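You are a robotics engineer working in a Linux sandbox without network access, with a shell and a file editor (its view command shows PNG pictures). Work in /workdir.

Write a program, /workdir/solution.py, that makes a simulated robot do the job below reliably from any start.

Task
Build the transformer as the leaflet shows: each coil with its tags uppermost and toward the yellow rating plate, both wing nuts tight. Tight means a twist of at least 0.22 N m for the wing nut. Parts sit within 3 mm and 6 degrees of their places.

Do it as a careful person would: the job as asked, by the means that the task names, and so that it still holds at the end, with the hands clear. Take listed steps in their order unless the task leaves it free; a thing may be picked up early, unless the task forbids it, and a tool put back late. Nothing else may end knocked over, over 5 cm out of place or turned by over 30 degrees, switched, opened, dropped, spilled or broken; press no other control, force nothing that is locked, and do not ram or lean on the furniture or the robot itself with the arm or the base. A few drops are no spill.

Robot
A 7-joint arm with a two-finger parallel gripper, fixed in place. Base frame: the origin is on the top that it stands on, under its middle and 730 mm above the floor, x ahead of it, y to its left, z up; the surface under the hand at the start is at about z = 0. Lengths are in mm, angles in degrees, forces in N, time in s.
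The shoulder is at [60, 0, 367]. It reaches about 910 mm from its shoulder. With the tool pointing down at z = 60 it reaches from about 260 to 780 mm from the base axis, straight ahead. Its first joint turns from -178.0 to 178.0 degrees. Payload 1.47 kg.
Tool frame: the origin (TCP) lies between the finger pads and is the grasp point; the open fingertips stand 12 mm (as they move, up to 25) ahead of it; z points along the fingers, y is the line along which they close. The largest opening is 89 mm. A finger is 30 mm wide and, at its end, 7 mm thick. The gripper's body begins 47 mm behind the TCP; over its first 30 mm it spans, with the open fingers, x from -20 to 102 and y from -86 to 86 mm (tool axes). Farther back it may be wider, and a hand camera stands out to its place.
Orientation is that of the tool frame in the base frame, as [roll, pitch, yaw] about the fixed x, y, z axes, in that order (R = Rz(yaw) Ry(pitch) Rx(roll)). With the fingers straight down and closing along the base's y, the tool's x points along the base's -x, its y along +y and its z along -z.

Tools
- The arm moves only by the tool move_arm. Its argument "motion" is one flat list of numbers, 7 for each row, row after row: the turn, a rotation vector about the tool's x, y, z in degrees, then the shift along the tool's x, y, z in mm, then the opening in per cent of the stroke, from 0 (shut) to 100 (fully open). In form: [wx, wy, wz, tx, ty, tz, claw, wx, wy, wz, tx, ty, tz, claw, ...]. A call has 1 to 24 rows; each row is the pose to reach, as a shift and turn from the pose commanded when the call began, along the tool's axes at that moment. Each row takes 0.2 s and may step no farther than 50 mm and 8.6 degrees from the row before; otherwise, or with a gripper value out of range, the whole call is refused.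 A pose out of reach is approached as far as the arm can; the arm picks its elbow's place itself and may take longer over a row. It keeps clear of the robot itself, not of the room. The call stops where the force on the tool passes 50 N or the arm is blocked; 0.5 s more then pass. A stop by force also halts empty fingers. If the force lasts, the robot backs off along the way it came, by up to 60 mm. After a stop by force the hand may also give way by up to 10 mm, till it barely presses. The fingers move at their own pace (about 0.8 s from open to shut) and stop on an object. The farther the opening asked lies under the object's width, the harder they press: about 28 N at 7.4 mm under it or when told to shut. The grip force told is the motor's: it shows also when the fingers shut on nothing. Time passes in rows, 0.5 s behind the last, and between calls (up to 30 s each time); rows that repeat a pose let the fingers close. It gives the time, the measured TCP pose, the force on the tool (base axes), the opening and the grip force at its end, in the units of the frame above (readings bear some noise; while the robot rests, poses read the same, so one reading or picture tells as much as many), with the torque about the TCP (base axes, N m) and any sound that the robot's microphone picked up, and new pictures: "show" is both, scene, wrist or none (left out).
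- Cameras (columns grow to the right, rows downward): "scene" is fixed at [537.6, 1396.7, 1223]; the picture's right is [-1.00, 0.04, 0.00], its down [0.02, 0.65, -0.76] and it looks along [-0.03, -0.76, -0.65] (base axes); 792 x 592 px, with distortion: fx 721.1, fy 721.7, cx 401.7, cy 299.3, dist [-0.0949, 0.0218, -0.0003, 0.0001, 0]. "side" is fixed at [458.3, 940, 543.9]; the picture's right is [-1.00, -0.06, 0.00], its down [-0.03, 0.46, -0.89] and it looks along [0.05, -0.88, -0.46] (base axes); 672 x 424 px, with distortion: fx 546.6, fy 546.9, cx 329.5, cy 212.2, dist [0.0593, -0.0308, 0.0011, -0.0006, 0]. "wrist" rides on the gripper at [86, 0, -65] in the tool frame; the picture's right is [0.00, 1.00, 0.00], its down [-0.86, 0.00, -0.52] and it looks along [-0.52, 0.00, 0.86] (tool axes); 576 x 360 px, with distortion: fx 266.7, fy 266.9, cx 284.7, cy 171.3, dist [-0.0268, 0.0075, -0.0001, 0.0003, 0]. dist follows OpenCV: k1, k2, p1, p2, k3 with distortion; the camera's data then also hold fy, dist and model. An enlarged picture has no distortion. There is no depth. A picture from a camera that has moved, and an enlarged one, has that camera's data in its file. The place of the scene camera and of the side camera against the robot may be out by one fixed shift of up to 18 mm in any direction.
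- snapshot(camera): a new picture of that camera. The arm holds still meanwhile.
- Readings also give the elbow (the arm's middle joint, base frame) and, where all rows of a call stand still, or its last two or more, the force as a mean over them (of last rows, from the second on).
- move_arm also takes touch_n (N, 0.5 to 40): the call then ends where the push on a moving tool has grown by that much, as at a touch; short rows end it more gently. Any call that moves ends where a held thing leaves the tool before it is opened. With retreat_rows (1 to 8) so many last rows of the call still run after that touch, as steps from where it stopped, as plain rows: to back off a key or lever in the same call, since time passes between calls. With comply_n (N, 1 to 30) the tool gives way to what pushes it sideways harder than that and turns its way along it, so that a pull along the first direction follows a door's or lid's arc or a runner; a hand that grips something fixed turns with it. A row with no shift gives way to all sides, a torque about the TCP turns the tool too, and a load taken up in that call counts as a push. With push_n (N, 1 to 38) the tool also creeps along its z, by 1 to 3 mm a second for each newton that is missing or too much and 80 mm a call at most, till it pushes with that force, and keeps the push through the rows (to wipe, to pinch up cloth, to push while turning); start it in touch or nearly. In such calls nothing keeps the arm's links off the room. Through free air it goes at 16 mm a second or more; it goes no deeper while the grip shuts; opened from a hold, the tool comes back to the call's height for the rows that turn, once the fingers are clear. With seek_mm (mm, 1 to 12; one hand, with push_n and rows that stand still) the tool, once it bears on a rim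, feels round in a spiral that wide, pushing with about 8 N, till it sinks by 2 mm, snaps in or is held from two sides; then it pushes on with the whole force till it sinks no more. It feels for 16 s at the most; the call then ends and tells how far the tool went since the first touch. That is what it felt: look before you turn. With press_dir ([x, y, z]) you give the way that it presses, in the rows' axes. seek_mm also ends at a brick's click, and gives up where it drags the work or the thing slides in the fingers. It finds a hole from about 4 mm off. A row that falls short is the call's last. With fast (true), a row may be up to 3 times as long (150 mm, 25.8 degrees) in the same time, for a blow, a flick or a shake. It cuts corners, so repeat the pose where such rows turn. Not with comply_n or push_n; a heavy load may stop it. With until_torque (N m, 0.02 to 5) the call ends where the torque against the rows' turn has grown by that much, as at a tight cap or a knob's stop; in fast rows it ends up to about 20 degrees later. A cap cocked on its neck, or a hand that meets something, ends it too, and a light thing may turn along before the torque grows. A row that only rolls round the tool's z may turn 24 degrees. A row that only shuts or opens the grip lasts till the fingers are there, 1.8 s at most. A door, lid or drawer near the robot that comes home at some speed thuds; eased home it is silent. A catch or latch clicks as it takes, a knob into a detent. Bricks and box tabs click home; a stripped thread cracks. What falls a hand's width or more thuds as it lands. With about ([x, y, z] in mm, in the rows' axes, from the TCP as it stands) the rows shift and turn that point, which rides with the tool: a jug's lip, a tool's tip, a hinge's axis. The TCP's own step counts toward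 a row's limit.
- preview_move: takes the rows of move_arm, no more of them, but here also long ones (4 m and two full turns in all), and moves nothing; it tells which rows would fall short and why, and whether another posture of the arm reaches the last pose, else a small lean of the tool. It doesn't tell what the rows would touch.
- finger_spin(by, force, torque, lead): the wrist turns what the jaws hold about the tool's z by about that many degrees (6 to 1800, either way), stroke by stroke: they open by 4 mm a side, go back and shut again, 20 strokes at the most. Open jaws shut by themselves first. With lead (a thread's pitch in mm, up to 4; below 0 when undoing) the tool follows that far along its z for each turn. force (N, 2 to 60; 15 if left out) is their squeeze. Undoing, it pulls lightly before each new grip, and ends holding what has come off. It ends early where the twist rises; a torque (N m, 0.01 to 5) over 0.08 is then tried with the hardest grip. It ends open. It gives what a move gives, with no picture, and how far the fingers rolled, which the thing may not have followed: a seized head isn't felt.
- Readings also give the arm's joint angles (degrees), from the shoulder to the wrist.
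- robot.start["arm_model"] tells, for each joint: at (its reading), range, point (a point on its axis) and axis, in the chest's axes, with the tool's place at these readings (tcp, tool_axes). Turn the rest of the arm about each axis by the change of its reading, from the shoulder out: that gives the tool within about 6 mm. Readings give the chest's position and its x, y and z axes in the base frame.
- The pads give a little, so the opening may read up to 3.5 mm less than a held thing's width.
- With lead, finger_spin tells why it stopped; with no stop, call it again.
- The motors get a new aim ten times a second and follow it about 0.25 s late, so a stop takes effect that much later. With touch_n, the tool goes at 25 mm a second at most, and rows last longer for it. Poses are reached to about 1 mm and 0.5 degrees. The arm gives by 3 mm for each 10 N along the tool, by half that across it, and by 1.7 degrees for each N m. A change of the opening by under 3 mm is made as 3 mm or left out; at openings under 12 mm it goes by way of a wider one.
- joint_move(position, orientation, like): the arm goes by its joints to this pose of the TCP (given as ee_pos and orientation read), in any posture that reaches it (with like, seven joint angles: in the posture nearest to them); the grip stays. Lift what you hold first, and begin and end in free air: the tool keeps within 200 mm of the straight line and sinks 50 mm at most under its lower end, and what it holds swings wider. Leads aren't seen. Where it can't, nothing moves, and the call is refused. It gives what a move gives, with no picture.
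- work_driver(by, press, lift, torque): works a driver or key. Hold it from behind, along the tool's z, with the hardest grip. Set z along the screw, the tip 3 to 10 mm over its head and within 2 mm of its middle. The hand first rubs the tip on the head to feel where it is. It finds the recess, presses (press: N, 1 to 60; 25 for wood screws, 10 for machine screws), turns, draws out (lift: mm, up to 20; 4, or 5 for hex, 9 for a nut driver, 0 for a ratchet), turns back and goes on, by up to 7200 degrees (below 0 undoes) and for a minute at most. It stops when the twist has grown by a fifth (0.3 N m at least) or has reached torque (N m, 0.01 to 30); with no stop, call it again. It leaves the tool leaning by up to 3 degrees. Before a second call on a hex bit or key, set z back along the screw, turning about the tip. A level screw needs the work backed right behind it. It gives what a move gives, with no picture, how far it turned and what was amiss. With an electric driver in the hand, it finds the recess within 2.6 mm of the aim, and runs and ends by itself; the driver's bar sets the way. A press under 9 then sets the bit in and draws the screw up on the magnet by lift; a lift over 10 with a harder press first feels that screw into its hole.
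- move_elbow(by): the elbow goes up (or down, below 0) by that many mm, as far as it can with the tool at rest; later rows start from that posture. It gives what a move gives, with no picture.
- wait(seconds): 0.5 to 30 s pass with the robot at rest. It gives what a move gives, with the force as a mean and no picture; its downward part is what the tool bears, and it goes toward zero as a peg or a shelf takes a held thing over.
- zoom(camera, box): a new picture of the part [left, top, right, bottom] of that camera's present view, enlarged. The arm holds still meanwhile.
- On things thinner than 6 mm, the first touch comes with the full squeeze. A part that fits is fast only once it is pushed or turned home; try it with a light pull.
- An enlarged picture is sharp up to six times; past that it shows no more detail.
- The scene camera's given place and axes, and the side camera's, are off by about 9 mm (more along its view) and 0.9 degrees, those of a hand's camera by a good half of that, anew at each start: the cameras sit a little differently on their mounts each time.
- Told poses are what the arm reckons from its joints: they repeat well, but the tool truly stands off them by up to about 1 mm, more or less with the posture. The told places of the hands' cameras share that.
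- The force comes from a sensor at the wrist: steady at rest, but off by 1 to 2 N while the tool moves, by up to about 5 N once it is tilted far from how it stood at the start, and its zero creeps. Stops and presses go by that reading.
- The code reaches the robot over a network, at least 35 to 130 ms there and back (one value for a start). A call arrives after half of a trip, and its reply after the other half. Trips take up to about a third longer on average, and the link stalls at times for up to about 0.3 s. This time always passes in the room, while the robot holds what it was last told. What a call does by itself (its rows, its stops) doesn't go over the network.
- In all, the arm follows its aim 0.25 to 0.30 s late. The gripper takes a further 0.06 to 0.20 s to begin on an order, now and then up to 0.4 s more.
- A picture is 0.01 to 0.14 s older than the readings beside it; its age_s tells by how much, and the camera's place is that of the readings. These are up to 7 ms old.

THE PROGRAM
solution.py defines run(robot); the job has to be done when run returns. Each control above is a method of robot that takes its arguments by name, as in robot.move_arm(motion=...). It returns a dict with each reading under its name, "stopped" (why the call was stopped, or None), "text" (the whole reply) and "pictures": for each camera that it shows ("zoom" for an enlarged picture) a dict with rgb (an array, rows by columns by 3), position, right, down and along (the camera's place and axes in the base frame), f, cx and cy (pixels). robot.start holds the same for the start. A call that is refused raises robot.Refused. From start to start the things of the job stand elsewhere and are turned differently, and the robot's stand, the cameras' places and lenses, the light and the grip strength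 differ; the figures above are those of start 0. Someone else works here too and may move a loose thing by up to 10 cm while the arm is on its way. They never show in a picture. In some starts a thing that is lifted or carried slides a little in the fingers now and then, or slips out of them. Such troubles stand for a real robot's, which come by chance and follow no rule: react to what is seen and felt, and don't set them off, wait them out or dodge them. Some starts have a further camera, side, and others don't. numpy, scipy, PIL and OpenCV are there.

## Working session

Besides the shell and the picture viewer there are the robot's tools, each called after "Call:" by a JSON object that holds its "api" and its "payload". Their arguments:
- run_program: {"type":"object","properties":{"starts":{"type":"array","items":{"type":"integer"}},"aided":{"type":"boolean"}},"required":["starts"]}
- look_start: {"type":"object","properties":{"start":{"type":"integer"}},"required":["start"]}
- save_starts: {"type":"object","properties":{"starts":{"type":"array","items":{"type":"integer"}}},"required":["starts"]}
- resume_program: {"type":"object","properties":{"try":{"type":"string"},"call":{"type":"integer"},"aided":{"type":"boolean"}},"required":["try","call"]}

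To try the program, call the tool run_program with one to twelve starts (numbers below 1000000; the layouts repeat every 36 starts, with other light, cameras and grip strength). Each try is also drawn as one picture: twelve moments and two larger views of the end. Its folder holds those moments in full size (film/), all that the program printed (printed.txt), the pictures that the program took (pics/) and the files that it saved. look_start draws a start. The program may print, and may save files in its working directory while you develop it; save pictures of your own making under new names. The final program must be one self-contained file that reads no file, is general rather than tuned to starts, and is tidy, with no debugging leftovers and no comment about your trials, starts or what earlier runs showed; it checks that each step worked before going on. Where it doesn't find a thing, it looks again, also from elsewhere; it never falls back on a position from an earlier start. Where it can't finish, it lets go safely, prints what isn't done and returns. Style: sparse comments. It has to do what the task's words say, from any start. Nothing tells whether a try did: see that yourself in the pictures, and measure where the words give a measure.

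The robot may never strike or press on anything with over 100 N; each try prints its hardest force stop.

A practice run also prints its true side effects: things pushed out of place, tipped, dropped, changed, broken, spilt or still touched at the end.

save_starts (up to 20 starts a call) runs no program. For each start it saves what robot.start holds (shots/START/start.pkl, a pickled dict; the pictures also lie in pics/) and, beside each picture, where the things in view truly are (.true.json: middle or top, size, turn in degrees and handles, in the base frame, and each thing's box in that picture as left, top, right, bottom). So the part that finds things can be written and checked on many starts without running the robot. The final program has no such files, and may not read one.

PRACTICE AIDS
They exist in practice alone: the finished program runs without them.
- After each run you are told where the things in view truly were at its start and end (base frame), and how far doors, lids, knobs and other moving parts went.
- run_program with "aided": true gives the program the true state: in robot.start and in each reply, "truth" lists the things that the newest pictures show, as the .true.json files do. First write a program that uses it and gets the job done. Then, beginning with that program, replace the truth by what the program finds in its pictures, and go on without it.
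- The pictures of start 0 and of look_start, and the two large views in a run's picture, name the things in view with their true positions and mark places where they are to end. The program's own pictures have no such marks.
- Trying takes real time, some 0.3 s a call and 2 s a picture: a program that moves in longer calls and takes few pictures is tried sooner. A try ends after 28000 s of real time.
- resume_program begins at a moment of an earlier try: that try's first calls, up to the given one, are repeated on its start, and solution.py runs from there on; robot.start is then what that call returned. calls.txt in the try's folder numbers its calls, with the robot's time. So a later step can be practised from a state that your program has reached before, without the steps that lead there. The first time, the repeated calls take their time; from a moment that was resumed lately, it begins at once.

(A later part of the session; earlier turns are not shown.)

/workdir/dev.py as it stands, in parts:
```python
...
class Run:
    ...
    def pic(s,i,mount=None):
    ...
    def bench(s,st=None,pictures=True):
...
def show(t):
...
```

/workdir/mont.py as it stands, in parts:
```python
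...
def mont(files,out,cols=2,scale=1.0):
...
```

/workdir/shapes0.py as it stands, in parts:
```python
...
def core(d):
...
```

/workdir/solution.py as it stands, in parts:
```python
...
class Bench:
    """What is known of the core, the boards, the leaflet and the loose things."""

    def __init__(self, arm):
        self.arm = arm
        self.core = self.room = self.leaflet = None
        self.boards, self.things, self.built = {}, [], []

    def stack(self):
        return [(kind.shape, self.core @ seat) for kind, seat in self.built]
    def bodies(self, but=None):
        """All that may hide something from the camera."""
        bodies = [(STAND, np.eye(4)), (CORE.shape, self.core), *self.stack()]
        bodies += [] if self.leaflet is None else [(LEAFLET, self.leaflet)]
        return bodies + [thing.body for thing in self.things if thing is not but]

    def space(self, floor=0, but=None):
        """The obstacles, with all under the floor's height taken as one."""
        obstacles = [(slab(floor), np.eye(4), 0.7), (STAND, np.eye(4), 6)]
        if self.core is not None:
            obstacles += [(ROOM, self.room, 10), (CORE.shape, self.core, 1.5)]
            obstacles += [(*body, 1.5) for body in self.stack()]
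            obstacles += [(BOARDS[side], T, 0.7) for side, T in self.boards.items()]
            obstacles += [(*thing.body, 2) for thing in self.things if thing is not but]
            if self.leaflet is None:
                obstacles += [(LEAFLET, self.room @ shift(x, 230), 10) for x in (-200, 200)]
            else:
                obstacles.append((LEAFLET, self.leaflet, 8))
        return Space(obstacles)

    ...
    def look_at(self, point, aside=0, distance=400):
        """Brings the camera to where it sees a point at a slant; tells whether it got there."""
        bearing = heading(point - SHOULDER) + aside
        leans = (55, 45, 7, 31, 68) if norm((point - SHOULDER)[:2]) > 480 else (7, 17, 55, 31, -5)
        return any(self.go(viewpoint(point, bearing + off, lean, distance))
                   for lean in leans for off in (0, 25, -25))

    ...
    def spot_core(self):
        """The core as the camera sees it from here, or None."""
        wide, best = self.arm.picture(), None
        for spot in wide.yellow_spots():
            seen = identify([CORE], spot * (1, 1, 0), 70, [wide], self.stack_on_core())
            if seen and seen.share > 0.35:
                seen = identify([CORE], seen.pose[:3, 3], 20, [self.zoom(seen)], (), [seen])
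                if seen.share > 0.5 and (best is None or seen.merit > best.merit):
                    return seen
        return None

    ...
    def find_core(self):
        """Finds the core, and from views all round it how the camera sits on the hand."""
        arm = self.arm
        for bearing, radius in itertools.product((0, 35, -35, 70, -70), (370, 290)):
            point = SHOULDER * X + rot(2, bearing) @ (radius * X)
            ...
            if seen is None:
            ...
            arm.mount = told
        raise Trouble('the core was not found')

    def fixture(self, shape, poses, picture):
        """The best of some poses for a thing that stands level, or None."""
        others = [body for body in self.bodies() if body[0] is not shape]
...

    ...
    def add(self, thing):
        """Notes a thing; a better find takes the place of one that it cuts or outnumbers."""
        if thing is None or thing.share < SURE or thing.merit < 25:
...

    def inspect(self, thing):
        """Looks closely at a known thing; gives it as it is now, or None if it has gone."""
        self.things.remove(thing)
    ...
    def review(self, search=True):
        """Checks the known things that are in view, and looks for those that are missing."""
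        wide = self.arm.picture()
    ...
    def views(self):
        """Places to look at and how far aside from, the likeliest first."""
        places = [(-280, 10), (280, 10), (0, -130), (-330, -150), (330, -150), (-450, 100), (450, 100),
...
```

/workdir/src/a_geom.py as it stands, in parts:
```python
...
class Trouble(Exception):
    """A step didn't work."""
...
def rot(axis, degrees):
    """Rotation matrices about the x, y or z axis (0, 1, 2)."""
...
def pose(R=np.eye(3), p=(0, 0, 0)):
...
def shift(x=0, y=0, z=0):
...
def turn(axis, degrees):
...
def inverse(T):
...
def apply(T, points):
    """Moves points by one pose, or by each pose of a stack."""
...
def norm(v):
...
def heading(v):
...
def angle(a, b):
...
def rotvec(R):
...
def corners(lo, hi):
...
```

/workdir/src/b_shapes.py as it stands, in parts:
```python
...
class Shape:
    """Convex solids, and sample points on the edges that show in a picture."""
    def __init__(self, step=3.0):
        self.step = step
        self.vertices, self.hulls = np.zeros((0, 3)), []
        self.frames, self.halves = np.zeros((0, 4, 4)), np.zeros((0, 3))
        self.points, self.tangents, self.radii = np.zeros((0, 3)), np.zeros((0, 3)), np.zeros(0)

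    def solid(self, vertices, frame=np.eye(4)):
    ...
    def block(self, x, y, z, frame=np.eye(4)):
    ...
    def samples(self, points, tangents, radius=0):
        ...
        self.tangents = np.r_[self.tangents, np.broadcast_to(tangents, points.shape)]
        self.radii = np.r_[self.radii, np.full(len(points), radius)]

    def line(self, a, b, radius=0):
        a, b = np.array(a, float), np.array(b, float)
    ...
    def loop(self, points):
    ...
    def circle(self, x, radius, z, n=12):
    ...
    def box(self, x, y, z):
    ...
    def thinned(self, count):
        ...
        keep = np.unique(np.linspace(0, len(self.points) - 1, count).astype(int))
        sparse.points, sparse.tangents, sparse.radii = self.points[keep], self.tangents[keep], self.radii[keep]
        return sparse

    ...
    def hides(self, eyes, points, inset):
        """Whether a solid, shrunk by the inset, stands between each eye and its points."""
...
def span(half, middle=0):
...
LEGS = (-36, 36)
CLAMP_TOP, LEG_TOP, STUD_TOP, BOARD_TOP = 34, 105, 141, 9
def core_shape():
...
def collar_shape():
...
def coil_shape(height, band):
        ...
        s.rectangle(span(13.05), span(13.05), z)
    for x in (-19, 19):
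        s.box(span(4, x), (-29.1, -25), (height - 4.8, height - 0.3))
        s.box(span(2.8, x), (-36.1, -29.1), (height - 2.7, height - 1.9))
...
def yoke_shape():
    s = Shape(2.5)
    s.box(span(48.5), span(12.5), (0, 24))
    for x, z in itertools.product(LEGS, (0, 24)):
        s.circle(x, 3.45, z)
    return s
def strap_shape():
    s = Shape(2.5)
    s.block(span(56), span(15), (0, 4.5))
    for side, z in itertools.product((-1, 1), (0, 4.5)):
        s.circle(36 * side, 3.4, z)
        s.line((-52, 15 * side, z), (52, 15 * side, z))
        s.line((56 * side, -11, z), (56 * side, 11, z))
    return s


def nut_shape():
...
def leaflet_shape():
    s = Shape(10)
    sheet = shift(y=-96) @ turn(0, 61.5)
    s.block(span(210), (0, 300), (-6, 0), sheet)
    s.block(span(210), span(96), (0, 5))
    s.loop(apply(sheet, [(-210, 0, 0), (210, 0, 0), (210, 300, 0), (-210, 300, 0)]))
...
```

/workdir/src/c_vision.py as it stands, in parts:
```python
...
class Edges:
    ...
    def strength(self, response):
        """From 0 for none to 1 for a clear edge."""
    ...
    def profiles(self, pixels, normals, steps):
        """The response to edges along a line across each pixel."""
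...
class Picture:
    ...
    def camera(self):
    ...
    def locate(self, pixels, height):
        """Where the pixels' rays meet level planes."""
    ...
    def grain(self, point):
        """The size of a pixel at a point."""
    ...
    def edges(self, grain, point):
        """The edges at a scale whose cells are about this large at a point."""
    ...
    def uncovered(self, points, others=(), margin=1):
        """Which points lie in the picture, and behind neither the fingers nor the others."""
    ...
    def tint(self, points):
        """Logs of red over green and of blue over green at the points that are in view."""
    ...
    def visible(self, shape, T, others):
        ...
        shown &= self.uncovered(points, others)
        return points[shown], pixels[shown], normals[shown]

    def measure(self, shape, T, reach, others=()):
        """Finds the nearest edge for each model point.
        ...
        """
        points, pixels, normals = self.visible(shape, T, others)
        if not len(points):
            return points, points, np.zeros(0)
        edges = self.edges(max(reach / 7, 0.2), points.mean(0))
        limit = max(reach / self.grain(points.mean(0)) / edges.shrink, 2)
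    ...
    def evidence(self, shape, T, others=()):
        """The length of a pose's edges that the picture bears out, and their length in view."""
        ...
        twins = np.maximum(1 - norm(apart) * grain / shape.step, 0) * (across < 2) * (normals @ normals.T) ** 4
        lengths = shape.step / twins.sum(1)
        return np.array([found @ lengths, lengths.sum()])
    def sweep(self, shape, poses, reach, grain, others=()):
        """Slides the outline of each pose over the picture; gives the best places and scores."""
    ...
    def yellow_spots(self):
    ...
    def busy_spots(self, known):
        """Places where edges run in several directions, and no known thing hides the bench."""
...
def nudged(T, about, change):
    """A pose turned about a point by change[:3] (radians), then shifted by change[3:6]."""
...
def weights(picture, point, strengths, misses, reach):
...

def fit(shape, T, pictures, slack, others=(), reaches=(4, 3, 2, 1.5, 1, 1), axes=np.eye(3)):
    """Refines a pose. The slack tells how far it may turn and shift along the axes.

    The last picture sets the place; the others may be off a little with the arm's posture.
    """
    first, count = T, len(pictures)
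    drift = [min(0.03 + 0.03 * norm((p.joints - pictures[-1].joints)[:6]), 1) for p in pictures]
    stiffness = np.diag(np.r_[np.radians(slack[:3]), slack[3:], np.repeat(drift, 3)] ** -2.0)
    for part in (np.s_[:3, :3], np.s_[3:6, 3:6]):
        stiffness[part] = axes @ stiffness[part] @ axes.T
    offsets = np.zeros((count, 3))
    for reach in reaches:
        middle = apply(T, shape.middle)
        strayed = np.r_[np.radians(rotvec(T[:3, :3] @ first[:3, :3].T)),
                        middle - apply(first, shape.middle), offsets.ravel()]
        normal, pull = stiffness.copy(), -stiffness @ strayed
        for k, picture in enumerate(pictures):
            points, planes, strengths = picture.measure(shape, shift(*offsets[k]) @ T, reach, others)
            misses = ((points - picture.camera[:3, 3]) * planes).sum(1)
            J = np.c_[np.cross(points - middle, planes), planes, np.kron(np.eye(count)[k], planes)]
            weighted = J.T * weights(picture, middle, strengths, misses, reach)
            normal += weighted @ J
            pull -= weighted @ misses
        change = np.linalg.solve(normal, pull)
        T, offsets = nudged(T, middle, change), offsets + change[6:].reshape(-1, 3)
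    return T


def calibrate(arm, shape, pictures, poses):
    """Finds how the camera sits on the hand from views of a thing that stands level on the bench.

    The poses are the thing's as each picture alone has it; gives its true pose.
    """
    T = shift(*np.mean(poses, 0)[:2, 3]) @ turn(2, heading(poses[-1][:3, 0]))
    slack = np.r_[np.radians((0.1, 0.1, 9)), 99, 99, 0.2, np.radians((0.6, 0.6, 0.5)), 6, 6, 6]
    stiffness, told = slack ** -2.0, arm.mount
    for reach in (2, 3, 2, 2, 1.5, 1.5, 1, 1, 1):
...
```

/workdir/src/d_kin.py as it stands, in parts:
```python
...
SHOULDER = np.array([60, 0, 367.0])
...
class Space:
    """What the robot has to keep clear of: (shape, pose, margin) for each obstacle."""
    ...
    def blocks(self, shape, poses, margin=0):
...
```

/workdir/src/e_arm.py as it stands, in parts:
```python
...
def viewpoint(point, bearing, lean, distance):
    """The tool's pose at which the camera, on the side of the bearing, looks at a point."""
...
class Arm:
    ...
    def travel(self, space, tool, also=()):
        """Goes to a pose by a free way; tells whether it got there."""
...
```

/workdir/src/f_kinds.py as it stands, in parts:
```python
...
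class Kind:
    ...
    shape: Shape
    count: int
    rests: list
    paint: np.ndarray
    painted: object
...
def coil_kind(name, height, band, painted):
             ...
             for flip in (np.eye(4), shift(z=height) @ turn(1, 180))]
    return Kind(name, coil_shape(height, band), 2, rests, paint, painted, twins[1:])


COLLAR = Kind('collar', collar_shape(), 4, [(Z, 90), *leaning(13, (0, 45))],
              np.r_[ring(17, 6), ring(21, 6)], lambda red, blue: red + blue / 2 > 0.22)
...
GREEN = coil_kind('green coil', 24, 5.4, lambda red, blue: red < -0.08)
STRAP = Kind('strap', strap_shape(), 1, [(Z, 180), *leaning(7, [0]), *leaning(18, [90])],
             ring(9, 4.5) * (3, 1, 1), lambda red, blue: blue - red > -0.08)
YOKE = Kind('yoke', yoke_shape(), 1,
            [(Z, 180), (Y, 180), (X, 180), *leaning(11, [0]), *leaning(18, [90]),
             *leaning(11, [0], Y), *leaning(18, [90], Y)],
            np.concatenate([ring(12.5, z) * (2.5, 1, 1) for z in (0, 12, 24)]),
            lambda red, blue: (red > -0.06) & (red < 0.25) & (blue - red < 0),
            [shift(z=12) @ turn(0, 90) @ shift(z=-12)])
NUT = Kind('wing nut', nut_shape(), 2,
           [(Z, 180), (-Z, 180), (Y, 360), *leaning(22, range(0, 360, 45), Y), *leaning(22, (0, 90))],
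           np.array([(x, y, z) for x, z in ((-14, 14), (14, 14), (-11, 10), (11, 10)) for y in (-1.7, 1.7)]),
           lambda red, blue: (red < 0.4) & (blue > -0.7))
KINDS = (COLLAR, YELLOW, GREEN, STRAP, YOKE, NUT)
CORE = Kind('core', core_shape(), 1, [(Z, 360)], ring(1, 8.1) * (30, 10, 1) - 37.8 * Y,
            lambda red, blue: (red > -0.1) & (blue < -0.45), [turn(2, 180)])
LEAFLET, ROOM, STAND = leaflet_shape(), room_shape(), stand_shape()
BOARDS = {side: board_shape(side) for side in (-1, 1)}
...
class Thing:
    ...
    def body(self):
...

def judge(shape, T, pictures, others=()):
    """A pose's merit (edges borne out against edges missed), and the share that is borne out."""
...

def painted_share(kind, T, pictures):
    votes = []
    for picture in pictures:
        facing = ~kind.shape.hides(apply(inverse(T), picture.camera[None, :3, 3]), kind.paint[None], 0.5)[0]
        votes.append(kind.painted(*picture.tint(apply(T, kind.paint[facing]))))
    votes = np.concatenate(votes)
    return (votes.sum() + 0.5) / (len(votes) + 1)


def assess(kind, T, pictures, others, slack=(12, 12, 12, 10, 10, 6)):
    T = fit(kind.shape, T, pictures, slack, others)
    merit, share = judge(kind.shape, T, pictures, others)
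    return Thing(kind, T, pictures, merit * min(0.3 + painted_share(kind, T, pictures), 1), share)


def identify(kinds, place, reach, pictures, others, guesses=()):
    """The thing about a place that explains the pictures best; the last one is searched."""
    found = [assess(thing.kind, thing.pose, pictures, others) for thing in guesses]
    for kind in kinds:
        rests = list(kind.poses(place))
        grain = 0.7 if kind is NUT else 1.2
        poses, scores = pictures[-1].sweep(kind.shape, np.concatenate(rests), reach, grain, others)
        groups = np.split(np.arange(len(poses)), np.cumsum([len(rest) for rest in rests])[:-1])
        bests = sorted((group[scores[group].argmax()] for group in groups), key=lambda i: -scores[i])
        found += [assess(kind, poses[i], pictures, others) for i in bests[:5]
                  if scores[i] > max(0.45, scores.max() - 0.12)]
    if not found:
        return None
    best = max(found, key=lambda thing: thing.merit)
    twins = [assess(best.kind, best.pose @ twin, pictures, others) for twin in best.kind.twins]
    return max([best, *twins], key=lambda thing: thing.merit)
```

View /workdir/v/a.png

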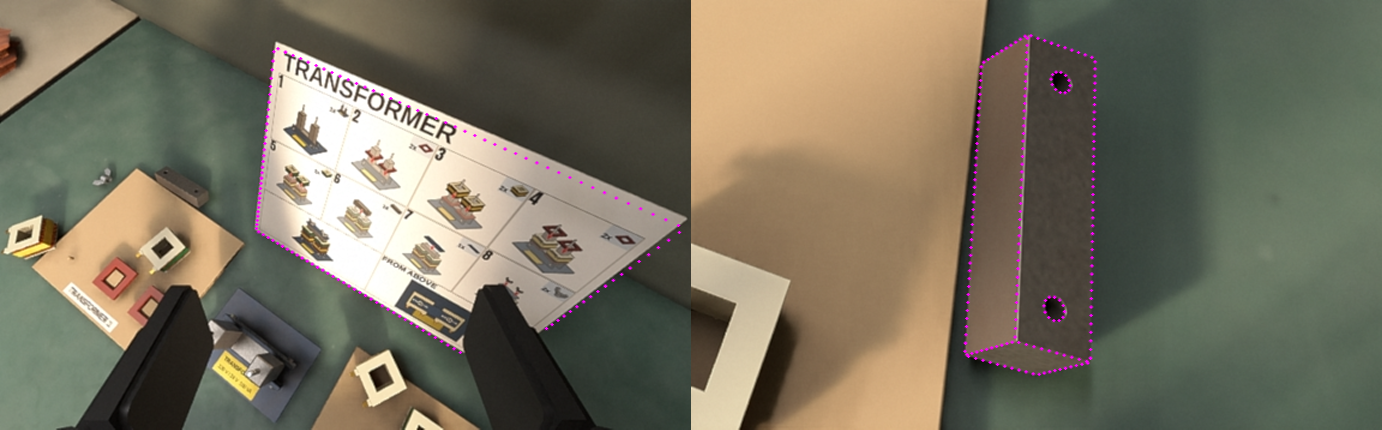

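```bash
cd /workdir && cat > /tmp/t8.py <<'E'
import sys; sys.path.insert(0,'/workdir')
from dev import *
r=Run('012_start0'); b=r.bench(); ims=[]
y=[t for t in b.things if t.kind is YOKE][0]
def evmap(p,shape,T,k=1.2):
    im=cv2.resize(p.rgb[...,::-1],None,fx=k,fy=k)
    points,pixels,normals=p.visible(shape,T,()); e=p.edges(0.3,points.mean(0)); resp=e.profiles(pixels,normals,np.arange(-6,7)); here=resp[:,5:8].max(1)
    f=e.strength(here)*np.clip(here/np.maximum(resp[:,3:10].max(1),1e-6),0,1)**2
    for u,v in zip(pixels,f): cv2.circle(im,tuple(((u+.5)*k).astype(int)),2,(0,int(255*v),int(255*(1-v))),-1)
    return im
p=r.pic(30); print(p.grain(y.middle))
for tw in (np.eye(4),YOKE.twins[0]):
    t=assess(YOKE,y.pose@tw,[p],()); ims.append(evmap(p,*t.body,2)[0:450,350:1000])
mont(ims,'/workdir/v/a.png',2)
# leaflet refit
from scipy.optimize import minimize
data=[]
for tag,L in (('012_start0',shift(565,-187)@turn(2,-132)),('012_start31',shift(629,-104)@turn(2,-138))):
    r=Run(tag); data.append((r.pic(6),L))
for p,L in data:
    s=Shape(10); s.block(span(210),(0,300),(-6,0)); s.loop(np.array([(-210,0,0),(210,0,0),(210,300,0),(-210,300,0.)]))
    for a in (61.5,64,66,68):
        T=fit(s,L@shift(y=-96)@turn(0,a),[p],(5,1,2,10,10,5),reaches=(16,12,12,8,5,3,2,2)); d=inverse(L)@T; print(a,d[:3,3],rotvec(d[:3,:3]),np.array(judge(s,T,[p])))
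E
python /tmp/t8.py
```

```text
0.3828526534276
61.5 [ -1.71 -95.18   0.26] [61.24  0.94  0.05] [337.    0.7]
64 [ -1.94 -94.85  -1.35] [61.73  1.48 -0.15] [325.     0.69]
66 [ -3.14 -93.23 -12.41] [65.11  3.98 -1.4 ] [178.45   0.56]
68 [ -3.27 -92.72 -15.6 ] [66.21  4.72 -1.72] [284.98   0.66]
61.5 [ -0.19 -98.44   8.23] [59.73  0.05 -0.28] [656.79   0.98]
64 [ -0.84 -96.91   0.36] [61.29  0.62 -0.42] [399.24   0.75]
66 [  0.32 -96.24  -2.14] [65.11 -0.57 -0.1 ] [213.58   0.58]
68 [  0.14 -96.51  -0.95] [67.9  -0.81  0.02] [188.16   0.56]
```

View /workdir/v/a.png

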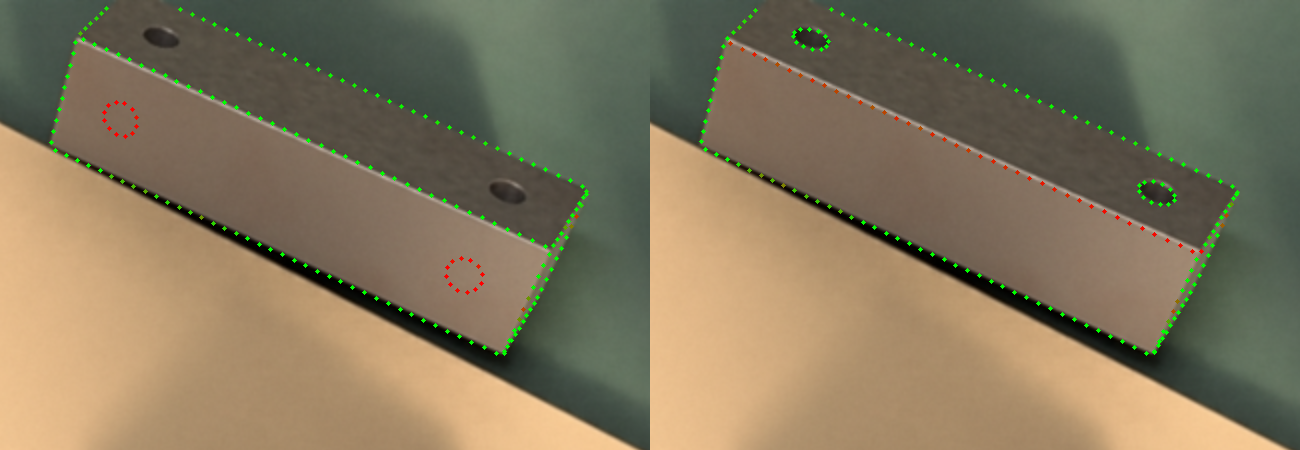

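```bash
cd /workdir && python - <<'E'
p='src/b_shapes.py'; s=open(p).read()
s=s.replace('''        self.step = step
        self.vertices, self.hulls = np.zeros((0, 3)), []
        self.frames, self.halves = np.zeros((0, 4, 4)), np.zeros((0, 3))
        self.points, self.tangents, self.radii = np.zeros((0, 3)), np.zeros((0, 3)), np.zeros(0)
''','''        self.step, self.weight = step, 1
        self.vertices, self.hulls = np.zeros((0, 3)), []
        self.frames, self.halves = np.zeros((0, 4, 4)), np.zeros((0, 3))
        self.points, self.tangents = np.zeros((0, 3)), np.zeros((0, 3))
        self.radii, self.weights = np.zeros(0), np.zeros(0)
''')
s=s.replace('''        self.radii = np.r_[self.radii, np.full(len(points), radius)]
''','''        self.radii = np.r_[self.radii, np.full(len(points), radius)]
        self.weights = np.r_[self.weights, np.full(len(points), self.weight)]
''')
s=s.replace('''        sparse.points, sparse.tangents, sparse.radii = self.points[keep], self.tangents[keep], self.radii[keep]
''','''        for name in ('points', 'tangents', 'radii', 'weights'):
            setattr(sparse, name, getattr(self, name)[keep])
''')
s=s.replace('''    for x in (-19, 19):
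        s.box(span(4, x)''','''    s.weight = 1.5
    for x in (-19, 19):
        s.box(span(4, x)''')
s=s.replace('''    s.box(span(48.5), span(12.5), (0, 24))
''','''    s.box(span(48.5), span(12.5), (0, 24))
    s.weight = 3
''')
s=s.replace('''    s.block(span(56), span(15), (0, 4.5))
    for side, z in itertools.product((-1, 1), (0, 4.5)):
        s.circle(36 * side, 3.4, z)
        s.line((-52, 15 * side, z), (52, 15 * side, z))
        s.line((56 * side, -11, z), (56 * side, 11, z))
''','''    s.block(span(56), span(15), (0, 4.5))
    for side, z in itertools.product((-1, 1), (0, 4.5)):
        s.line((-52, 15 * side, z), (52, 15 * side, z))
        s.line((56 * side, -11, z), (56 * side, 11, z))
    s.weight = 2
    for x, z in itertools.product(LEGS, (0, 4.5)):
        s.circle(x, 3.4, z)
''')
s=s.replace("sheet = shift(y=-96) @ turn(0, 61.5)","sheet = shift(0, -98, 7.5) @ turn(0, 60)")
s=s.replace("s.block(span(210), span(96), (0, 5))","s.block(span(210), span(98), (0, 7))")
open(p,'w').write(s)

p='src/c_vision.py'; s=open(p).read()
s=s.replace('''        return points[shown], pixels[shown], normals[shown]
''','''        return points[shown], pixels[shown], normals[shown], shape.weights[shown]
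''')
s=s.replace('''        points, pixels, normals = self.visible(shape, T, others)
        if not len(points):
            return points, points''','''        points, pixels, normals, _ = self.visible(shape, T, others)
        if not len(points):
            return points, points''')
s=s.replace('''        points, pixels, normals = self.visible(shape, T, others)
        if not len(points):
            return np.zeros(2)
        grain, edges = self.grain(points.mean(0)), self.edges(0.3, points.mean(0))''','''        points, pixels, normals, worth = self.visible(shape, T, others)
        if not len(points):
            return np.zeros(2)
        grain, edges = self.grain(points.mean(0)), self.edges(0.15 + shape.step / 8, points.mean(0))''')
s=s.replace("lengths = shape.step / twins.sum(1)","lengths = worth * shape.step / twins.sum(1)")
old=s[s.index("def fit("):s.index("def calibrate(")]
new='''def fit(shape, T, pictures, slack, others=(), reaches=(4, 3, 2, 1.5, 1, 1), axes=np.eye(3)):
    """Refines a pose; the slack tells how far it may turn and shift along the axes.

    Gives the pose as each picture has it, for they differ a little with the arm's posture.
    """
    first, count = T, len(pictures)
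    drift = [min(0.03 + 0.03 * norm((p.joints - pictures[-1].joints)[:6]),
                 0.4 + 0.004 * norm(p.camera[:3, 3] - T[:3, 3])) for p in pictures]
    stiffness = np.diag(np.r_[np.radians(slack[:3]), slack[3:], np.repeat(drift, 3)] ** -2.0)
    for part in (np.s_[:3, :3], np.s_[3:6, 3:6]):
        stiffness[part] = axes @ stiffness[part] @ axes.T
    offsets = np.zeros((count, 3))
    for reach in reaches:
        middle = apply(T, shape.middle)
        strayed = np.r_[np.radians(rotvec(T[:3, :3] @ first[:3, :3].T)),
                        middle - apply(first, shape.middle), offsets.ravel()]
        normal, pull = stiffness.copy(), -stiffness @ strayed
        for k, picture in enumerate(pictures):
            points, planes, strengths = picture.measure(shape, shift(*offsets[k]) @ T, reach, others)
            misses = ((points - picture.camera[:3, 3]) * planes).sum(1)
            J = np.c_[np.cross(points - middle, planes), planes, np.kron(np.eye(count)[k], planes)]
            weighted = J.T * weights(picture, middle, strengths, misses, reach)
            normal += weighted @ J
            pull -= weighted @ misses
        change = np.linalg.solve(normal, pull)
        T, offsets = nudged(T, middle, change), offsets + change[6:].reshape(-1, 3)
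    return np.array([shift(*offset) @ T for offset in offsets])


def judge(shape, T, picture, others=()):
    """A pose's merit (edges borne out against edges missed), and the share that is borne out."""
    found, length = picture.evidence(shape, T, others)
    return np.array([found - 0.4 * length, found / (length + 20)])


'''
s=s.replace(old,new)
open(p,'w').write(s)

p='src/f_kinds.py'; s=open(p).read()
s=s[:s.index("def judge(")]+'''def painted_share(kind, T, pictures):
    votes = []
    for picture in pictures:
        facing = ~kind.shape.hides(apply(inverse(T), picture.camera[None, :3, 3]), kind.paint[None], 0.5)[0]
        votes.append(kind.painted(*picture.tint(apply(T, kind.paint[facing]))))
    votes = np.concatenate(votes)
    return (votes.sum() + 0.5) / (len(votes) + 1)


def assess(kind, T, pictures, others, hover):
    """Fits a thing to pictures, drawn toward the height at which it would rest."""
    for limit, slack, reaches in ((1 / 35, 3, (4, 3, 2)), (1 / 70, 0.4, (3, 1.5, 1, 1))):
        ray, height = apply(T, kind.shape.middle) - pictures[-1].camera[:3, 3], hover(kind, T)
        if abs(height) < limit * norm(ray):
            T = shift(*ray * height / max(-ray[2], norm(ray) / 2)) @ T
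        else:
            slack = 6
        poses = fit(kind.shape, T, pictures, (10, 10, 12, 10, 10, slack), others, reaches)
        T = poses[-1]
    merit, share = np.mean([judge(kind.shape, *view, others) for view in zip(poses, pictures)], 0)
    return Thing(kind, T, pictures, merit * min(0.3 + painted_share(kind, T, pictures), 1), share)


def identify(kinds, place, reach, picture, others, hover):
    """The thing that explains the picture best about a place, or None."""
    found = []
    for kind in kinds:
        rests = list(kind.poses(place))
        poses, scores = picture.sweep(kind.shape, np.concatenate(rests), reach + kind.shape.radius / 2,
                                      0.8 if kind is NUT else 1.5, others)
        groups = np.split(np.arange(len(poses)), np.cumsum([len(rest) for rest in rests])[:-1])
        bests = sorted((group[scores[group].argmax()] for group in groups), key=lambda i: -scores[i])
        found += [assess(kind, poses[i], [picture], others, hover) for i in bests[:4]
                  if scores[i] > max(0.45, scores.max() - 0.12)]
    best = max(found, key=lambda thing: thing.merit / thing.kind.least ** 0.3, default=None)
    return best and turned_right(best, others, hover)


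def turned_right(thing, others, hover):
    """The best of a thing and those that look nearly the same."""
    if thing.merit < thing.kind.least / 2:
        return thing
    twins = [assess(thing.kind, thing.pose @ twin, thing.pictures, others, hover)
             for twin in thing.kind.twins]
    return max([thing, *twins], key=lambda twin: twin.merit)
'''
s=s.replace('''    count: int
''','''    count: int
    least: float
''')
s=s.replace("coil_shape(height, band), 2, rests","coil_shape(height, band), 2, 120, rests")
s=s.replace("collar_shape(), 4, [","collar_shape(), 4, 80, [").replace("strap_shape(), 1, [","strap_shape(), 1, 90, [").replace("yoke_shape(), 1,","yoke_shape(), 1, 110,").replace("nut_shape(), 2,","nut_shape(), 2, 40,").replace("core_shape(), 1, [","core_shape(), 1, 200, [")
open(p,'w').write(s)
E
cat > src/g_bench.py <<'E'
# ---------------------------------------------------------------- the bench

SURE = 0.6
PERCHES = {COLLAR: 16, STRAP: 17}


def slab(top):
    s = Shape()
    s.block(span(2000), span(2000), (-50, top))
    return s


def grid(xs, ys, yaws):
    return np.array([shift(x, y) @ turn(2, yaw) for x, y, yaw in itertools.product(xs, ys, yaws)])


def levelled(T):
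    return shift(*T[:2, 3]) @ turn(2, heading(T[:3, 0]))


def on_bench(kind, T):
    return T[2, 3]


class Bench:
    """What is known of the core, the boards, the leaflet and the loose things."""

    def __init__(self, arm):
        self.arm = arm
        self.core = self.room = self.leaflet = None
        self.boards, self.things, self.built = {}, [], []

    def stack(self):
        return [(kind.shape, self.core @ seat) for kind, seat in self.built]

    def bodies(self, but=None):
        """All that may hide something from the camera."""
        bodies = [(STAND, np.eye(4)), (CORE.shape, self.core), *self.stack()]
        bodies += [] if self.leaflet is None else [(LEAFLET, self.leaflet)]
        return bodies + [thing.body for thing in self.things if thing is not but]

    def space(self, floor=0, but=None):
        """The obstacles, with all under the floor's height taken as one."""
        obstacles = [(slab(floor), np.eye(4), 0.7), (STAND, np.eye(4), 6)]
        if self.core is not None:
            obstacles += [(ROOM, self.room, 10), (CORE.shape, self.core, 1.5)]
            obstacles += [(*body, 1.5) for body in self.stack()]
            obstacles += [(BOARDS[side], T, 0.7) for side, T in self.boards.items()]
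            obstacles += [(*thing.body, 2) for thing in self.things if thing is not but]
            if self.leaflet is None:
                obstacles += [(LEAFLET, self.room @ shift(x, 230), 10) for x in (-200, 200)]
            else:
                obstacles.append((LEAFLET, self.leaflet, 8))
        return Space(obstacles)

    def hover(self, kind, T):
        """How high a thing would be over the bench, the board or the perch under it."""
        points = apply(T, kind.shape.vertices)
        lowest = points[:, 2].min()
        feet = points[points[:, 2] < lowest + 2]
        decks = [(B, (127, 107)) for B in self.boards.values()] + [(self.core, (77, 52))]
        if not any((np.abs(apply(inverse(B), feet)[:, :2]) < half).all(1).any() for B, half in decks):
            return lowest
        return min(lowest - BOARD_TOP, lowest - PERCHES.get(kind, BOARD_TOP), key=abs)

    def go(self, tool, also=()):
        return self.arm.travel(self.space(floor=45), tool, also)

    def look_at(self, point, aside=0, distance=400):
        """Brings the camera to where it sees a point at a slant; tells whether it got there."""
        bearing = heading(point - SHOULDER) + aside
        leans = (55, 45, 7, 31, 68) if norm((point - SHOULDER)[:2]) > 480 else (7, 17, 55, 31, -5)
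        return any(self.go(viewpoint(point, bearing + off, lean, distance))
                   for lean in leans for off in (0, 25, -25))

    def zoom(self, shape, T):
        return self.arm.picture(apply(T, shape.middle + 1.25 * (shape.vertices - shape.middle)))

    def spot_core(self):
        """The core as the camera sees it from here, or None."""
        wide = self.arm.picture()
        for spot in wide.yellow_spots():
            seen = identify([CORE], spot * (1, 1, 0), 20, wide, (), on_bench)
            if seen and seen.share > 0.35:
                seen = identify([CORE], seen.pose[:3, 3], 0, self.zoom(*seen.body), (), on_bench)
                if seen and seen.share > 0.5 and seen.merit > CORE.least:
                    return seen
        return None

    def find_core(self):
        """Finds the core, and from views all round it how the camera sits on the hand."""
        arm = self.arm
        for bearing, radius in itertools.product((0, 35, -35, 70, -70), (370, 290)):
            point = SHOULDER * X + rot(2, bearing) @ (radius * X)
            seen = self.spot_core() if self.go(viewpoint(point, 0.7 * bearing, 15, 400)) else None
            if seen is None:
                continue
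            self.core = self.room = levelled(seen.pose)
            pictures = list(seen.pictures)
            above = viewpoint(self.core[:3, 3] + 125 * Z, heading(self.core[:3, 3] - SHOULDER), 0, 165)
            posture = self.space(45).posture(above, arm.joints)
            for roll in (-120, -40, 40, 120) if posture is not None else ():
                if arm.reach(self.space(45), np.r_[posture[:6], roll]):
                    pictures.append(self.zoom(CORE.shape, self.core))
            starts = np.concatenate([shift(z=z) @ self.core @ grid([0], [0], (-3, 0, 3)) for z in (-9, -3, 3, 9)])
            poses = []
            for picture in pictures:
                moved, scores = picture.sweep(CORE.shape, starts, 25, 1)
                poses += [*fit(CORE.shape, moved[scores.argmax()], [picture], (1, 1, 5, 10, 10, 6),
                               reaches=(4, 3, 3, 2, 1.5, 1, 1))]
            told = arm.mount
            self.core = calibrate(arm, CORE.shape, pictures, poses)
            shares = [judge(CORE.shape, self.core, picture)[1] for picture in pictures]
            if len(shares) > 3 and min(shares) > 0.45:
                return
            arm.mount = told
        raise Trouble('the core was not found')

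    def fixture(self, shape, poses, picture):
        """The best of some poses for a thing that stands level, or None."""
        others = [body for body in self.bodies() if body[0] is not shape]
        poses, scores = picture.sweep(shape, self.room @ poses, 20, 3, others)
        fits = [fit(shape, poses[i], [picture], (0.05, 0.05, 5, 15, 15, 0.5), others, (12, 8, 5, 3, 2, 2))[0]
                for i in np.argsort(-scores)[:8]]
        best = max(fits, key=lambda T: judge(shape, T, picture, others)[0])
        return levelled(best) if judge(shape, best, picture, others)[1] > SURE else None

    def find_leaflet(self):
        for aside in (0, 35, -35):
            if self.leaflet is None and self.look_at(apply(self.room, (0, 230, 100)), aside, 450):
                poses = grid(range(-240, 241, 30), range(220, 341, 15), range(-12, 13, 3))
                self.leaflet = self.fixture(LEAFLET, poses, self.arm.picture())

    def missing(self):
        kinds = [thing.kind for thing in self.things] + [kind for kind, _ in self.built]
        return [kind for kind in KINDS if kinds.count(kind) < kind.count]

    def add(self, thing):
        """Notes a thing; a better find takes the place of one that it cuts or outnumbers."""
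        if thing is None or thing.share < SURE or thing.merit < thing.kind.least:
            return None
        rivals = [other for other in self.things if Space([(*other.body, -2)]).blocks(*thing.body, -2)]
        same = [other for other in self.things if other.kind is thing.kind]
        if not rivals and thing.kind not in self.missing():
            rivals = [min(same, key=lambda other: other.merit, default=thing)]
        if any(other.merit >= thing.merit for other in rivals):
            return None
        self.things = [other for other in self.things if other not in rivals] + [thing]
        return thing

    def inspect(self, thing):
        """Looks closely at a known thing; gives it as it is now, or None if it has gone."""
        self.things.remove(thing)
        picture, others = self.zoom(*thing.body), self.bodies()
        foot = thing.middle - Z * np.ptp(apply(thing.pose, thing.kind.shape.vertices)[:, 2]) / 2
        found = [assess(thing.kind, thing.pose, [picture], others, self.hover),
                 identify(alike([thing.kind]), foot, 5, picture, others, self.hover)]
        alone = max(filter(None, found), key=lambda seen: seen.merit)
        if thing.pictures and alone.share > SURE - 0.1:
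            views = [*thing.pictures[-2:], picture]
            both = max((assess(seen.kind, seen.pose, views, others, self.hover) for seen in (thing, alone)),
                       key=lambda seen: seen.merit)
            if judge(*both.body, picture, others)[1] > alone.share - 0.08 and self.add(both):
                return both
        return self.add(alone)

    def review(self, patience):
        """Checks the known things that are in view, and looks for those that are missing."""
        wide = self.arm.picture()
        eye = wide.camera[:3, 3]

        def plain(point):
            return wide.grain(point) < 2 and angle(eye - point, Z) < 55

        for side, shape in BOARDS.items():
            if side not in self.boards and angle(wide.camera[:3, 2], apply(self.room, 270 * side * X) - eye) < 20:
                poses = grid(side * np.arange(210, 331, 30), range(-60, 61, 30), range(-16, 17, 2))
                board = self.fixture(shape, poses, wide)
                self.boards.update({} if board is None else {side: board})
        for thing in list(self.things):
            others, points = self.bodies(thing), apply(thing.pose, thing.kind.shape.points)
            if thing in self.things and plain(thing.middle) and wide.uncovered(points, others).mean() > 0.8:
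                if len(thing.pictures) < 2 or judge(*thing.body, wide, others)[1] < 0.45:
                    self.inspect(thing)
        board_corners = [apply(T, corners((-130, -110, 9), (130, 110, 9))) for T in self.boards.values()]
        for spot in wide.busy_spots(self.bodies()):
            u, v, _ = apply(inverse(self.room), spot)
            if patience == 0 or not self.missing():
                break
            if not (abs(u) < 620 and -350 < v < 330 and plain(spot) and wide.uncovered(spot, self.bodies(), 9)):
                continue
            if patience < 5 and any(norm(points - spot).min() < 14 for points in board_corners):
                continue
            picture = self.arm.picture(spot + corners((-70, -70, 0), (70, 70, 0)))
            seen = identify(alike(self.missing()), spot * (1, 1, 0) + 5 * Z, 22, picture, self.bodies(), self.hover)
            patience -= self.add(seen) is None

    def views(self):
        """Places to look at and how far aside from, the likeliest first."""
        places = [(-280, 10), (280, 10), (0, -130), (-330, -150), (330, -150), (-450, 100), (450, 100),
                  (-150, 130), (150, 130)]
        return [(apply(self.room, (u, v, 0)), aside) for u, v in places for aside in (-35, 35)]

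    def explore(self):
        self.find_core()
        self.find_leaflet()
        for k, (point, aside) in enumerate(self.views()):
            if k >= 4 and not self.missing():
                break
            if self.look_at(point, aside):
                self.review(3 if k < 4 else 6)


E
cat >> src/f_kinds.py <<'E'


def alike(kinds):
    """These kinds, and those that may be taken for them."""
    return [kind for kind in KINDS if kind in kinds or kind in COILS and set(kinds) & set(COILS)]


E
sed -i 's/^KINDS = (COLLAR, YELLOW, GREEN, STRAP, YOKE, NUT)/KINDS, COILS = (COLLAR, YELLOW, GREEN, STRAP, YOKE, NUT), (YELLOW, GREEN)/' src/f_kinds.py
cat > /tmp/t9.py <<'E'
import sys; sys.path.insert(0,'/workdir')
from dev import *
r=Run(sys.argv[1]); b=r.bench(); known=b.things; b.things=[]
b.leaflet=None; L=b.fixture(LEAFLET,grid(range(-240, 241, 30), range(220, 341, 15), range(-12, 13, 3)),r.pic(6)); print(L[:3,3],heading(L[:3,0]),judge(LEAFLET,L,r.pic(6),b.bodies())); b.leaflet=L
t0=time.time(); n=0
for ev,t,i in r.D['events']:
    p=r.pic(i); spot=p.locate(np.array([288,180.]),15.); n+=1
    th=identify(KINDS,spot*(1,1,0)+5*Z,22,p,b.bodies(),b.hover)
    near=min(known,key=lambda k:norm(k.middle-spot))
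    if th and (th.share>0.55 and th.merit>th.kind.least*0.6 or norm(near.middle-spot)<25):
        ok=th.share>SURE and th.merit>th.kind.least; right=th.kind is near.kind and norm(near.middle-th.middle)<6
        print(i,'+' if ok else '-','' if right else 'WRONG',show(th),f'hov {b.hover(th.kind,th.pose):.1f}')
print((time.time()-t0)/n)
E
python /tmp/t9.py 012_start0 > /tmp/a.txt & python /tmp/t9.py 012_start31 > /tmp/b.txt; wait; cat /tmp/a.txt /tmp/b.txt | cut -c1-100
```

```text
[ 567.06 -187.38    0.  ] -131.61117831449795 [654.58   0.98]
8 +  yellow coil [687.3 394.5  16.5] tilt 6 yaw -170 m241 s0.70 hov -1.5
9 +  yellow coil [685.4 392.1  19.8] tilt 9 yaw -172 m308 s0.77 hov 0.1
10 +  wing nut [787.3 294.    7.5] tilt 90 yaw 141 m79 s0.76 hov -0.1
11 +  green coil [616.9 177.7  21.8] tilt 3 yaw -144 m216 s0.79 hov -0.5
12 +  yoke [734.2 150.4  17.1] tilt 21 yaw 49 m259 s0.91 hov -0.1
13 +  collar [534.  193.7  15.4] tilt 10 yaw 45 m126 s0.77 hov -0.9
14 +  collar [589.7 250.8  21.7] tilt 4 yaw 45 m126 s0.77 hov 0.6
16 +  yoke [735.4 150.1  15.8] tilt 20 yaw 48 m198 s0.78 hov 0.3
19 + WRONG yellow coil [691.1 387.1  20.5] tilt 171 yaw -81 m237 s0.76 hov 0.7
20 + WRONG collar [590.  250.7  20.8] tilt 3 yaw 45 m122 s0.75 hov 0.2
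23 +  yellow coil [685.4 392.1  19.8] tilt 9 yaw -172 m303 s0.78 hov 0.1
30 +  yoke [735.5 150.1  15.6] tilt 20 yaw 48 m180 s0.75 hov 0.1
38 +  yellow coil [687.1 396.   17.6] tilt 8 yaw -172 m339 s0.82 hov -1.4
39 +  wing nut [788.1 296.6   7.4] tilt 91 yaw 141 m77 s0.76 hov -0.0
40 +  green coil [617.5 178.4  22.2] tilt 2 yaw -144 m240 s0.82 hov 0.2
41 +  collar [533.9 196.4  15. ] tilt 4 yaw 135 m167 s0.89 hov 0.9
42 +  collar [590.8 251.3  20.4] tilt 0 yaw 45 m158 s0.77 hov 1.3
43 +  yoke [735.9 152.1  15.9] tilt 20 yaw 48 m196 s0.77 hov 0.2
44 +  yellow coil [685.7 394.1  20.5] tilt 8 yaw -171 m325 s0.80 hov 1.1
45 +  wing nut [788.1 296.8   7.5] tilt 91 yaw 141 m87 s0.81 hov 0.0
46 +  yellow coil [685.7 394.2  20.4] tilt 8 yaw -171 m322 s0.80 hov 0.9
47 +  collar [533.8 196.5  15. ] tilt 4 yaw 45 m165 s0.88 hov 0.7
49 +  yellow coil [685.8 394.4  20.2] tilt 8 yaw -171 m322 s0.80 hov 0.8
56 + WRONG collar [533.6 196.9  13.2] tilt 5 yaw -135 m174 s0.91 hov -1.4
59 + WRONG collar [533.6 197.   13. ] tilt 3 yaw -45 m176 s0.92 hov -0.8
67 - WRONG collar [530.8 193.1  15.8] tilt 7 yaw -133 m75 s0.60 hov 0.3
73 +  yellow coil [ 376.8 -114.1   24.3] tilt 179 yaw 13 m271 s0.78 hov -0.0
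74 +  green coil [ 294.6 -150.3   21.6] tilt 1 yaw -134 m280 s0.85 hov 0.3
75 + WRONG collar [221.3 -77.4  12.9] tilt 2 yaw 46 m185 s0.86 hov -0.4
76 +  wing nut [ 192.6 -264.5   10.5] tilt 0 yaw 20 m76 s0.77 hov 0.0
77 +  collar [277.7 -23.9  19.4] tilt 0 yaw -44 m199 s0.91 hov 0.1
78 +  yellow coil [ 377.1 -115.2   26.7] tilt 176 yaw 12 m205 s0.70 hov 0.9
81 + WRONG yoke [ 217.1 -246.7   24.9] tilt 99 yaw 136 m111 s0.69 hov 8.5
82 +  strap [ 221.9 -205.    19.4] tilt 2 yaw 136 m170 s0.92 hov -0.9
83 - WRONG yoke [ 323.9 -185.7   18.6] tilt 91 yaw 44 m78 s0.55 hov -8.2
90 + WRONG collar [276.2 -18.9  15.1] tilt 6 yaw 44 m99 s0.70 hov -0.1
107 - WRONG yoke [ 394.4 -251.6   13.4] tilt 87 yaw 48 m69 s0.71 hov -0.3
109 +  green coil [ 294.9 -150.3   22.4] tilt 1 yaw -133 m192 s0.81 hov 1.2
110 +  collar [222.6 -82.7  19.4] tilt 1 yaw 47 m156 s0.82 hov 0.1
111 +  collar [277.9 -25.   20.7] tilt 1 yaw 47 m181 s0.90 hov 1.2
112 +  yellow coil [ 375.4 -114.8   27.5] tilt 9 yaw -166 m195 s0.76 hov -0.4
113 +  strap [ 218.9 -207.    12.9] tilt 2 yaw 136 m204 s0.84 hov -0.7
114 +  wing nut [ 193.3 -265.8   10.6] tilt 1 yaw 21 m77 s0.81 hov 0.1
4.408278705982061
[ 628.43 -104.17    0.  ] -138.2369928618083 [655.93   0.98]
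8 +  yellow coil [533.4 353.8  25.1] tilt 0 yaw 128 m258 s0.82 hov 0.9
9 +  green coil [597.1 220.5  21.5] tilt 1 yaw -112 m192 s0.78 hov -0.1
10 +  wing nut [454.1 304.8   7.4] tilt 92 yaw 20 m62 s0.78 hov 0.0
11 - WRONG yoke [686.8 300.6  16.8] tilt 95 yaw 128 m105 s0.62 hov -0.8
12 +  collar [519.1 250.8  21.4] tilt 2 yaw -135 m147 s0.78 hov 1.7
14 +  collar [462.9 194.6  20. ] tilt 1 yaw 45 m150 s0.79 hov 0.5
17 +  yellow coil [533.6 353.8  24.5] tilt 1 yaw 128 m247 s0.80 hov 0.3
19 +  yoke [689.1 304.3  13.1] tilt 90 yaw 133 m151 s0.86 hov 0.2
32 +  wing nut [454.2 304.8   7.4] tilt 92 yaw 19 m61 s0.77 hov 0.0
35 +  yellow coil [533.4 353.7  24.1] tilt 0 yaw 128 m369 s0.84 hov -0.0
36 +  green coil [597.  219.8  22.9] tilt 4 yaw -113 m243 s0.83 hov 0.7
37 +  wing nut [453.3 304.8   7.3] tilt 89 yaw 19 m80 s0.74 hov -0.4
38 +  yoke [688.4 304.4  12.6] tilt 90 yaw 132 m250 s0.89 hov -0.1
39 +  collar [519.1 250.1  20.4] tilt 1 yaw 45 m152 s0.76 hov 1.1
40 +  collar [462.6 193.9  20.4] tilt 1 yaw 135 m174 s0.85 hov 1.1
42 +  wing nut [453.4 304.9   7.4] tilt 91 yaw 18 m73 s0.71 hov -0.1
43 + WRONG collar [462.6 194.   20.7] tilt 2 yaw 135 m181 s0.87 hov 0.8
46 + WRONG yellow coil [533.  354.   24.3] tilt 1 yaw 128 m329 s0.84 hov 0.0
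47 +  yellow coil [533.  354.1  24.2] tilt 0 yaw 128 m372 s0.81 hov 0.0
48 +  green coil [596.9 219.9  23.1] tilt 4 yaw -113 m217 s0.83 hov 0.5
51 +  wing nut [453.4 304.9   7.4] tilt 91 yaw 19 m74 s0.72 hov -0.1
52 - WRONG strap [971.7 436.9   7.8] tilt 21 yaw 135 m58 s0.80 hov 0.2
55 +  yoke [688.2 304.2  13.1] tilt 90 yaw 132 m220 s0.92 hov -0.2
64 +  collar [519.1 250.1  20.8] tilt 0 yaw 45 m162 s0.78 hov 1.6
66 +  yellow coil [ 341.7 -159.    22.2] tilt 16 yaw 142 m310 s0.83 hov -0.3
67 +  green coil [ 159.5 -319.5   12.1] tilt 0 yaw -35 m323 s0.83 hov -0.1
68 +  green coil [ 159.6 -319.4   12.3] tilt 1 yaw -35 m330 s0.84 hov 0.1
69 +  collar [174.5 -93.9  20.3] tilt 1 yaw 45 m116 s0.70 hov 0.8
70 +  collar [230.9 -37.7  19.9] tilt 2 yaw 45 m104 s0.70 hov -0.4
71 +  strap [ 170.7 -217.5   19.8] tilt 1 yaw -45 m235 s0.92 hov -0.1
73 +  collar [230.7 -38.   16.2] tilt 3 yaw 135 m127 s0.77 hov 2.6
74 +  collar [230.7 -38.2  18.8] tilt 11 yaw -135 m108 s0.71 hov 0.8
75 +  collar [230.9 -37.7  20.1] tilt 2 yaw 45 m118 s0.74 hov -0.1
76 +  collar [230.3 -38.2  16.7] tilt 10 yaw 135 m104 s0.70 hov 0.2
77 - WRONG strap [325.5   3.1  10. ] tilt 25 yaw 135 m88 s0.64 hov -1.1
79 + WRONG strap [328.3   1.2   7.8] tilt 22 yaw 135 m101 s0.70 hov -0.5
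92 +  yellow coil [ 341.2 -160.2   20.6] tilt 13 yaw 141 m252 s0.84 hov 0.3
93 +  green coil [ 158.9 -320.7   12.4] tilt 1 yaw -35 m338 s0.84 hov 0.1
94 +  collar [173.8 -94.6  19.4] tilt 0 yaw 45 m188 s0.91 hov 0.3
95 +  collar [230.4 -38.4  19.7] tilt 1 yaw 45 m193 s0.93 hov 0.2
96 +  strap [ 167.1 -218.9   13.8] tilt 3 yaw 134 m214 s0.86 hov -0.6
97 +  wing nut [  95.6 -144.    19.6] tilt 1 yaw 46 m82 s0.78 hov -0.0
4.614489377230063
```

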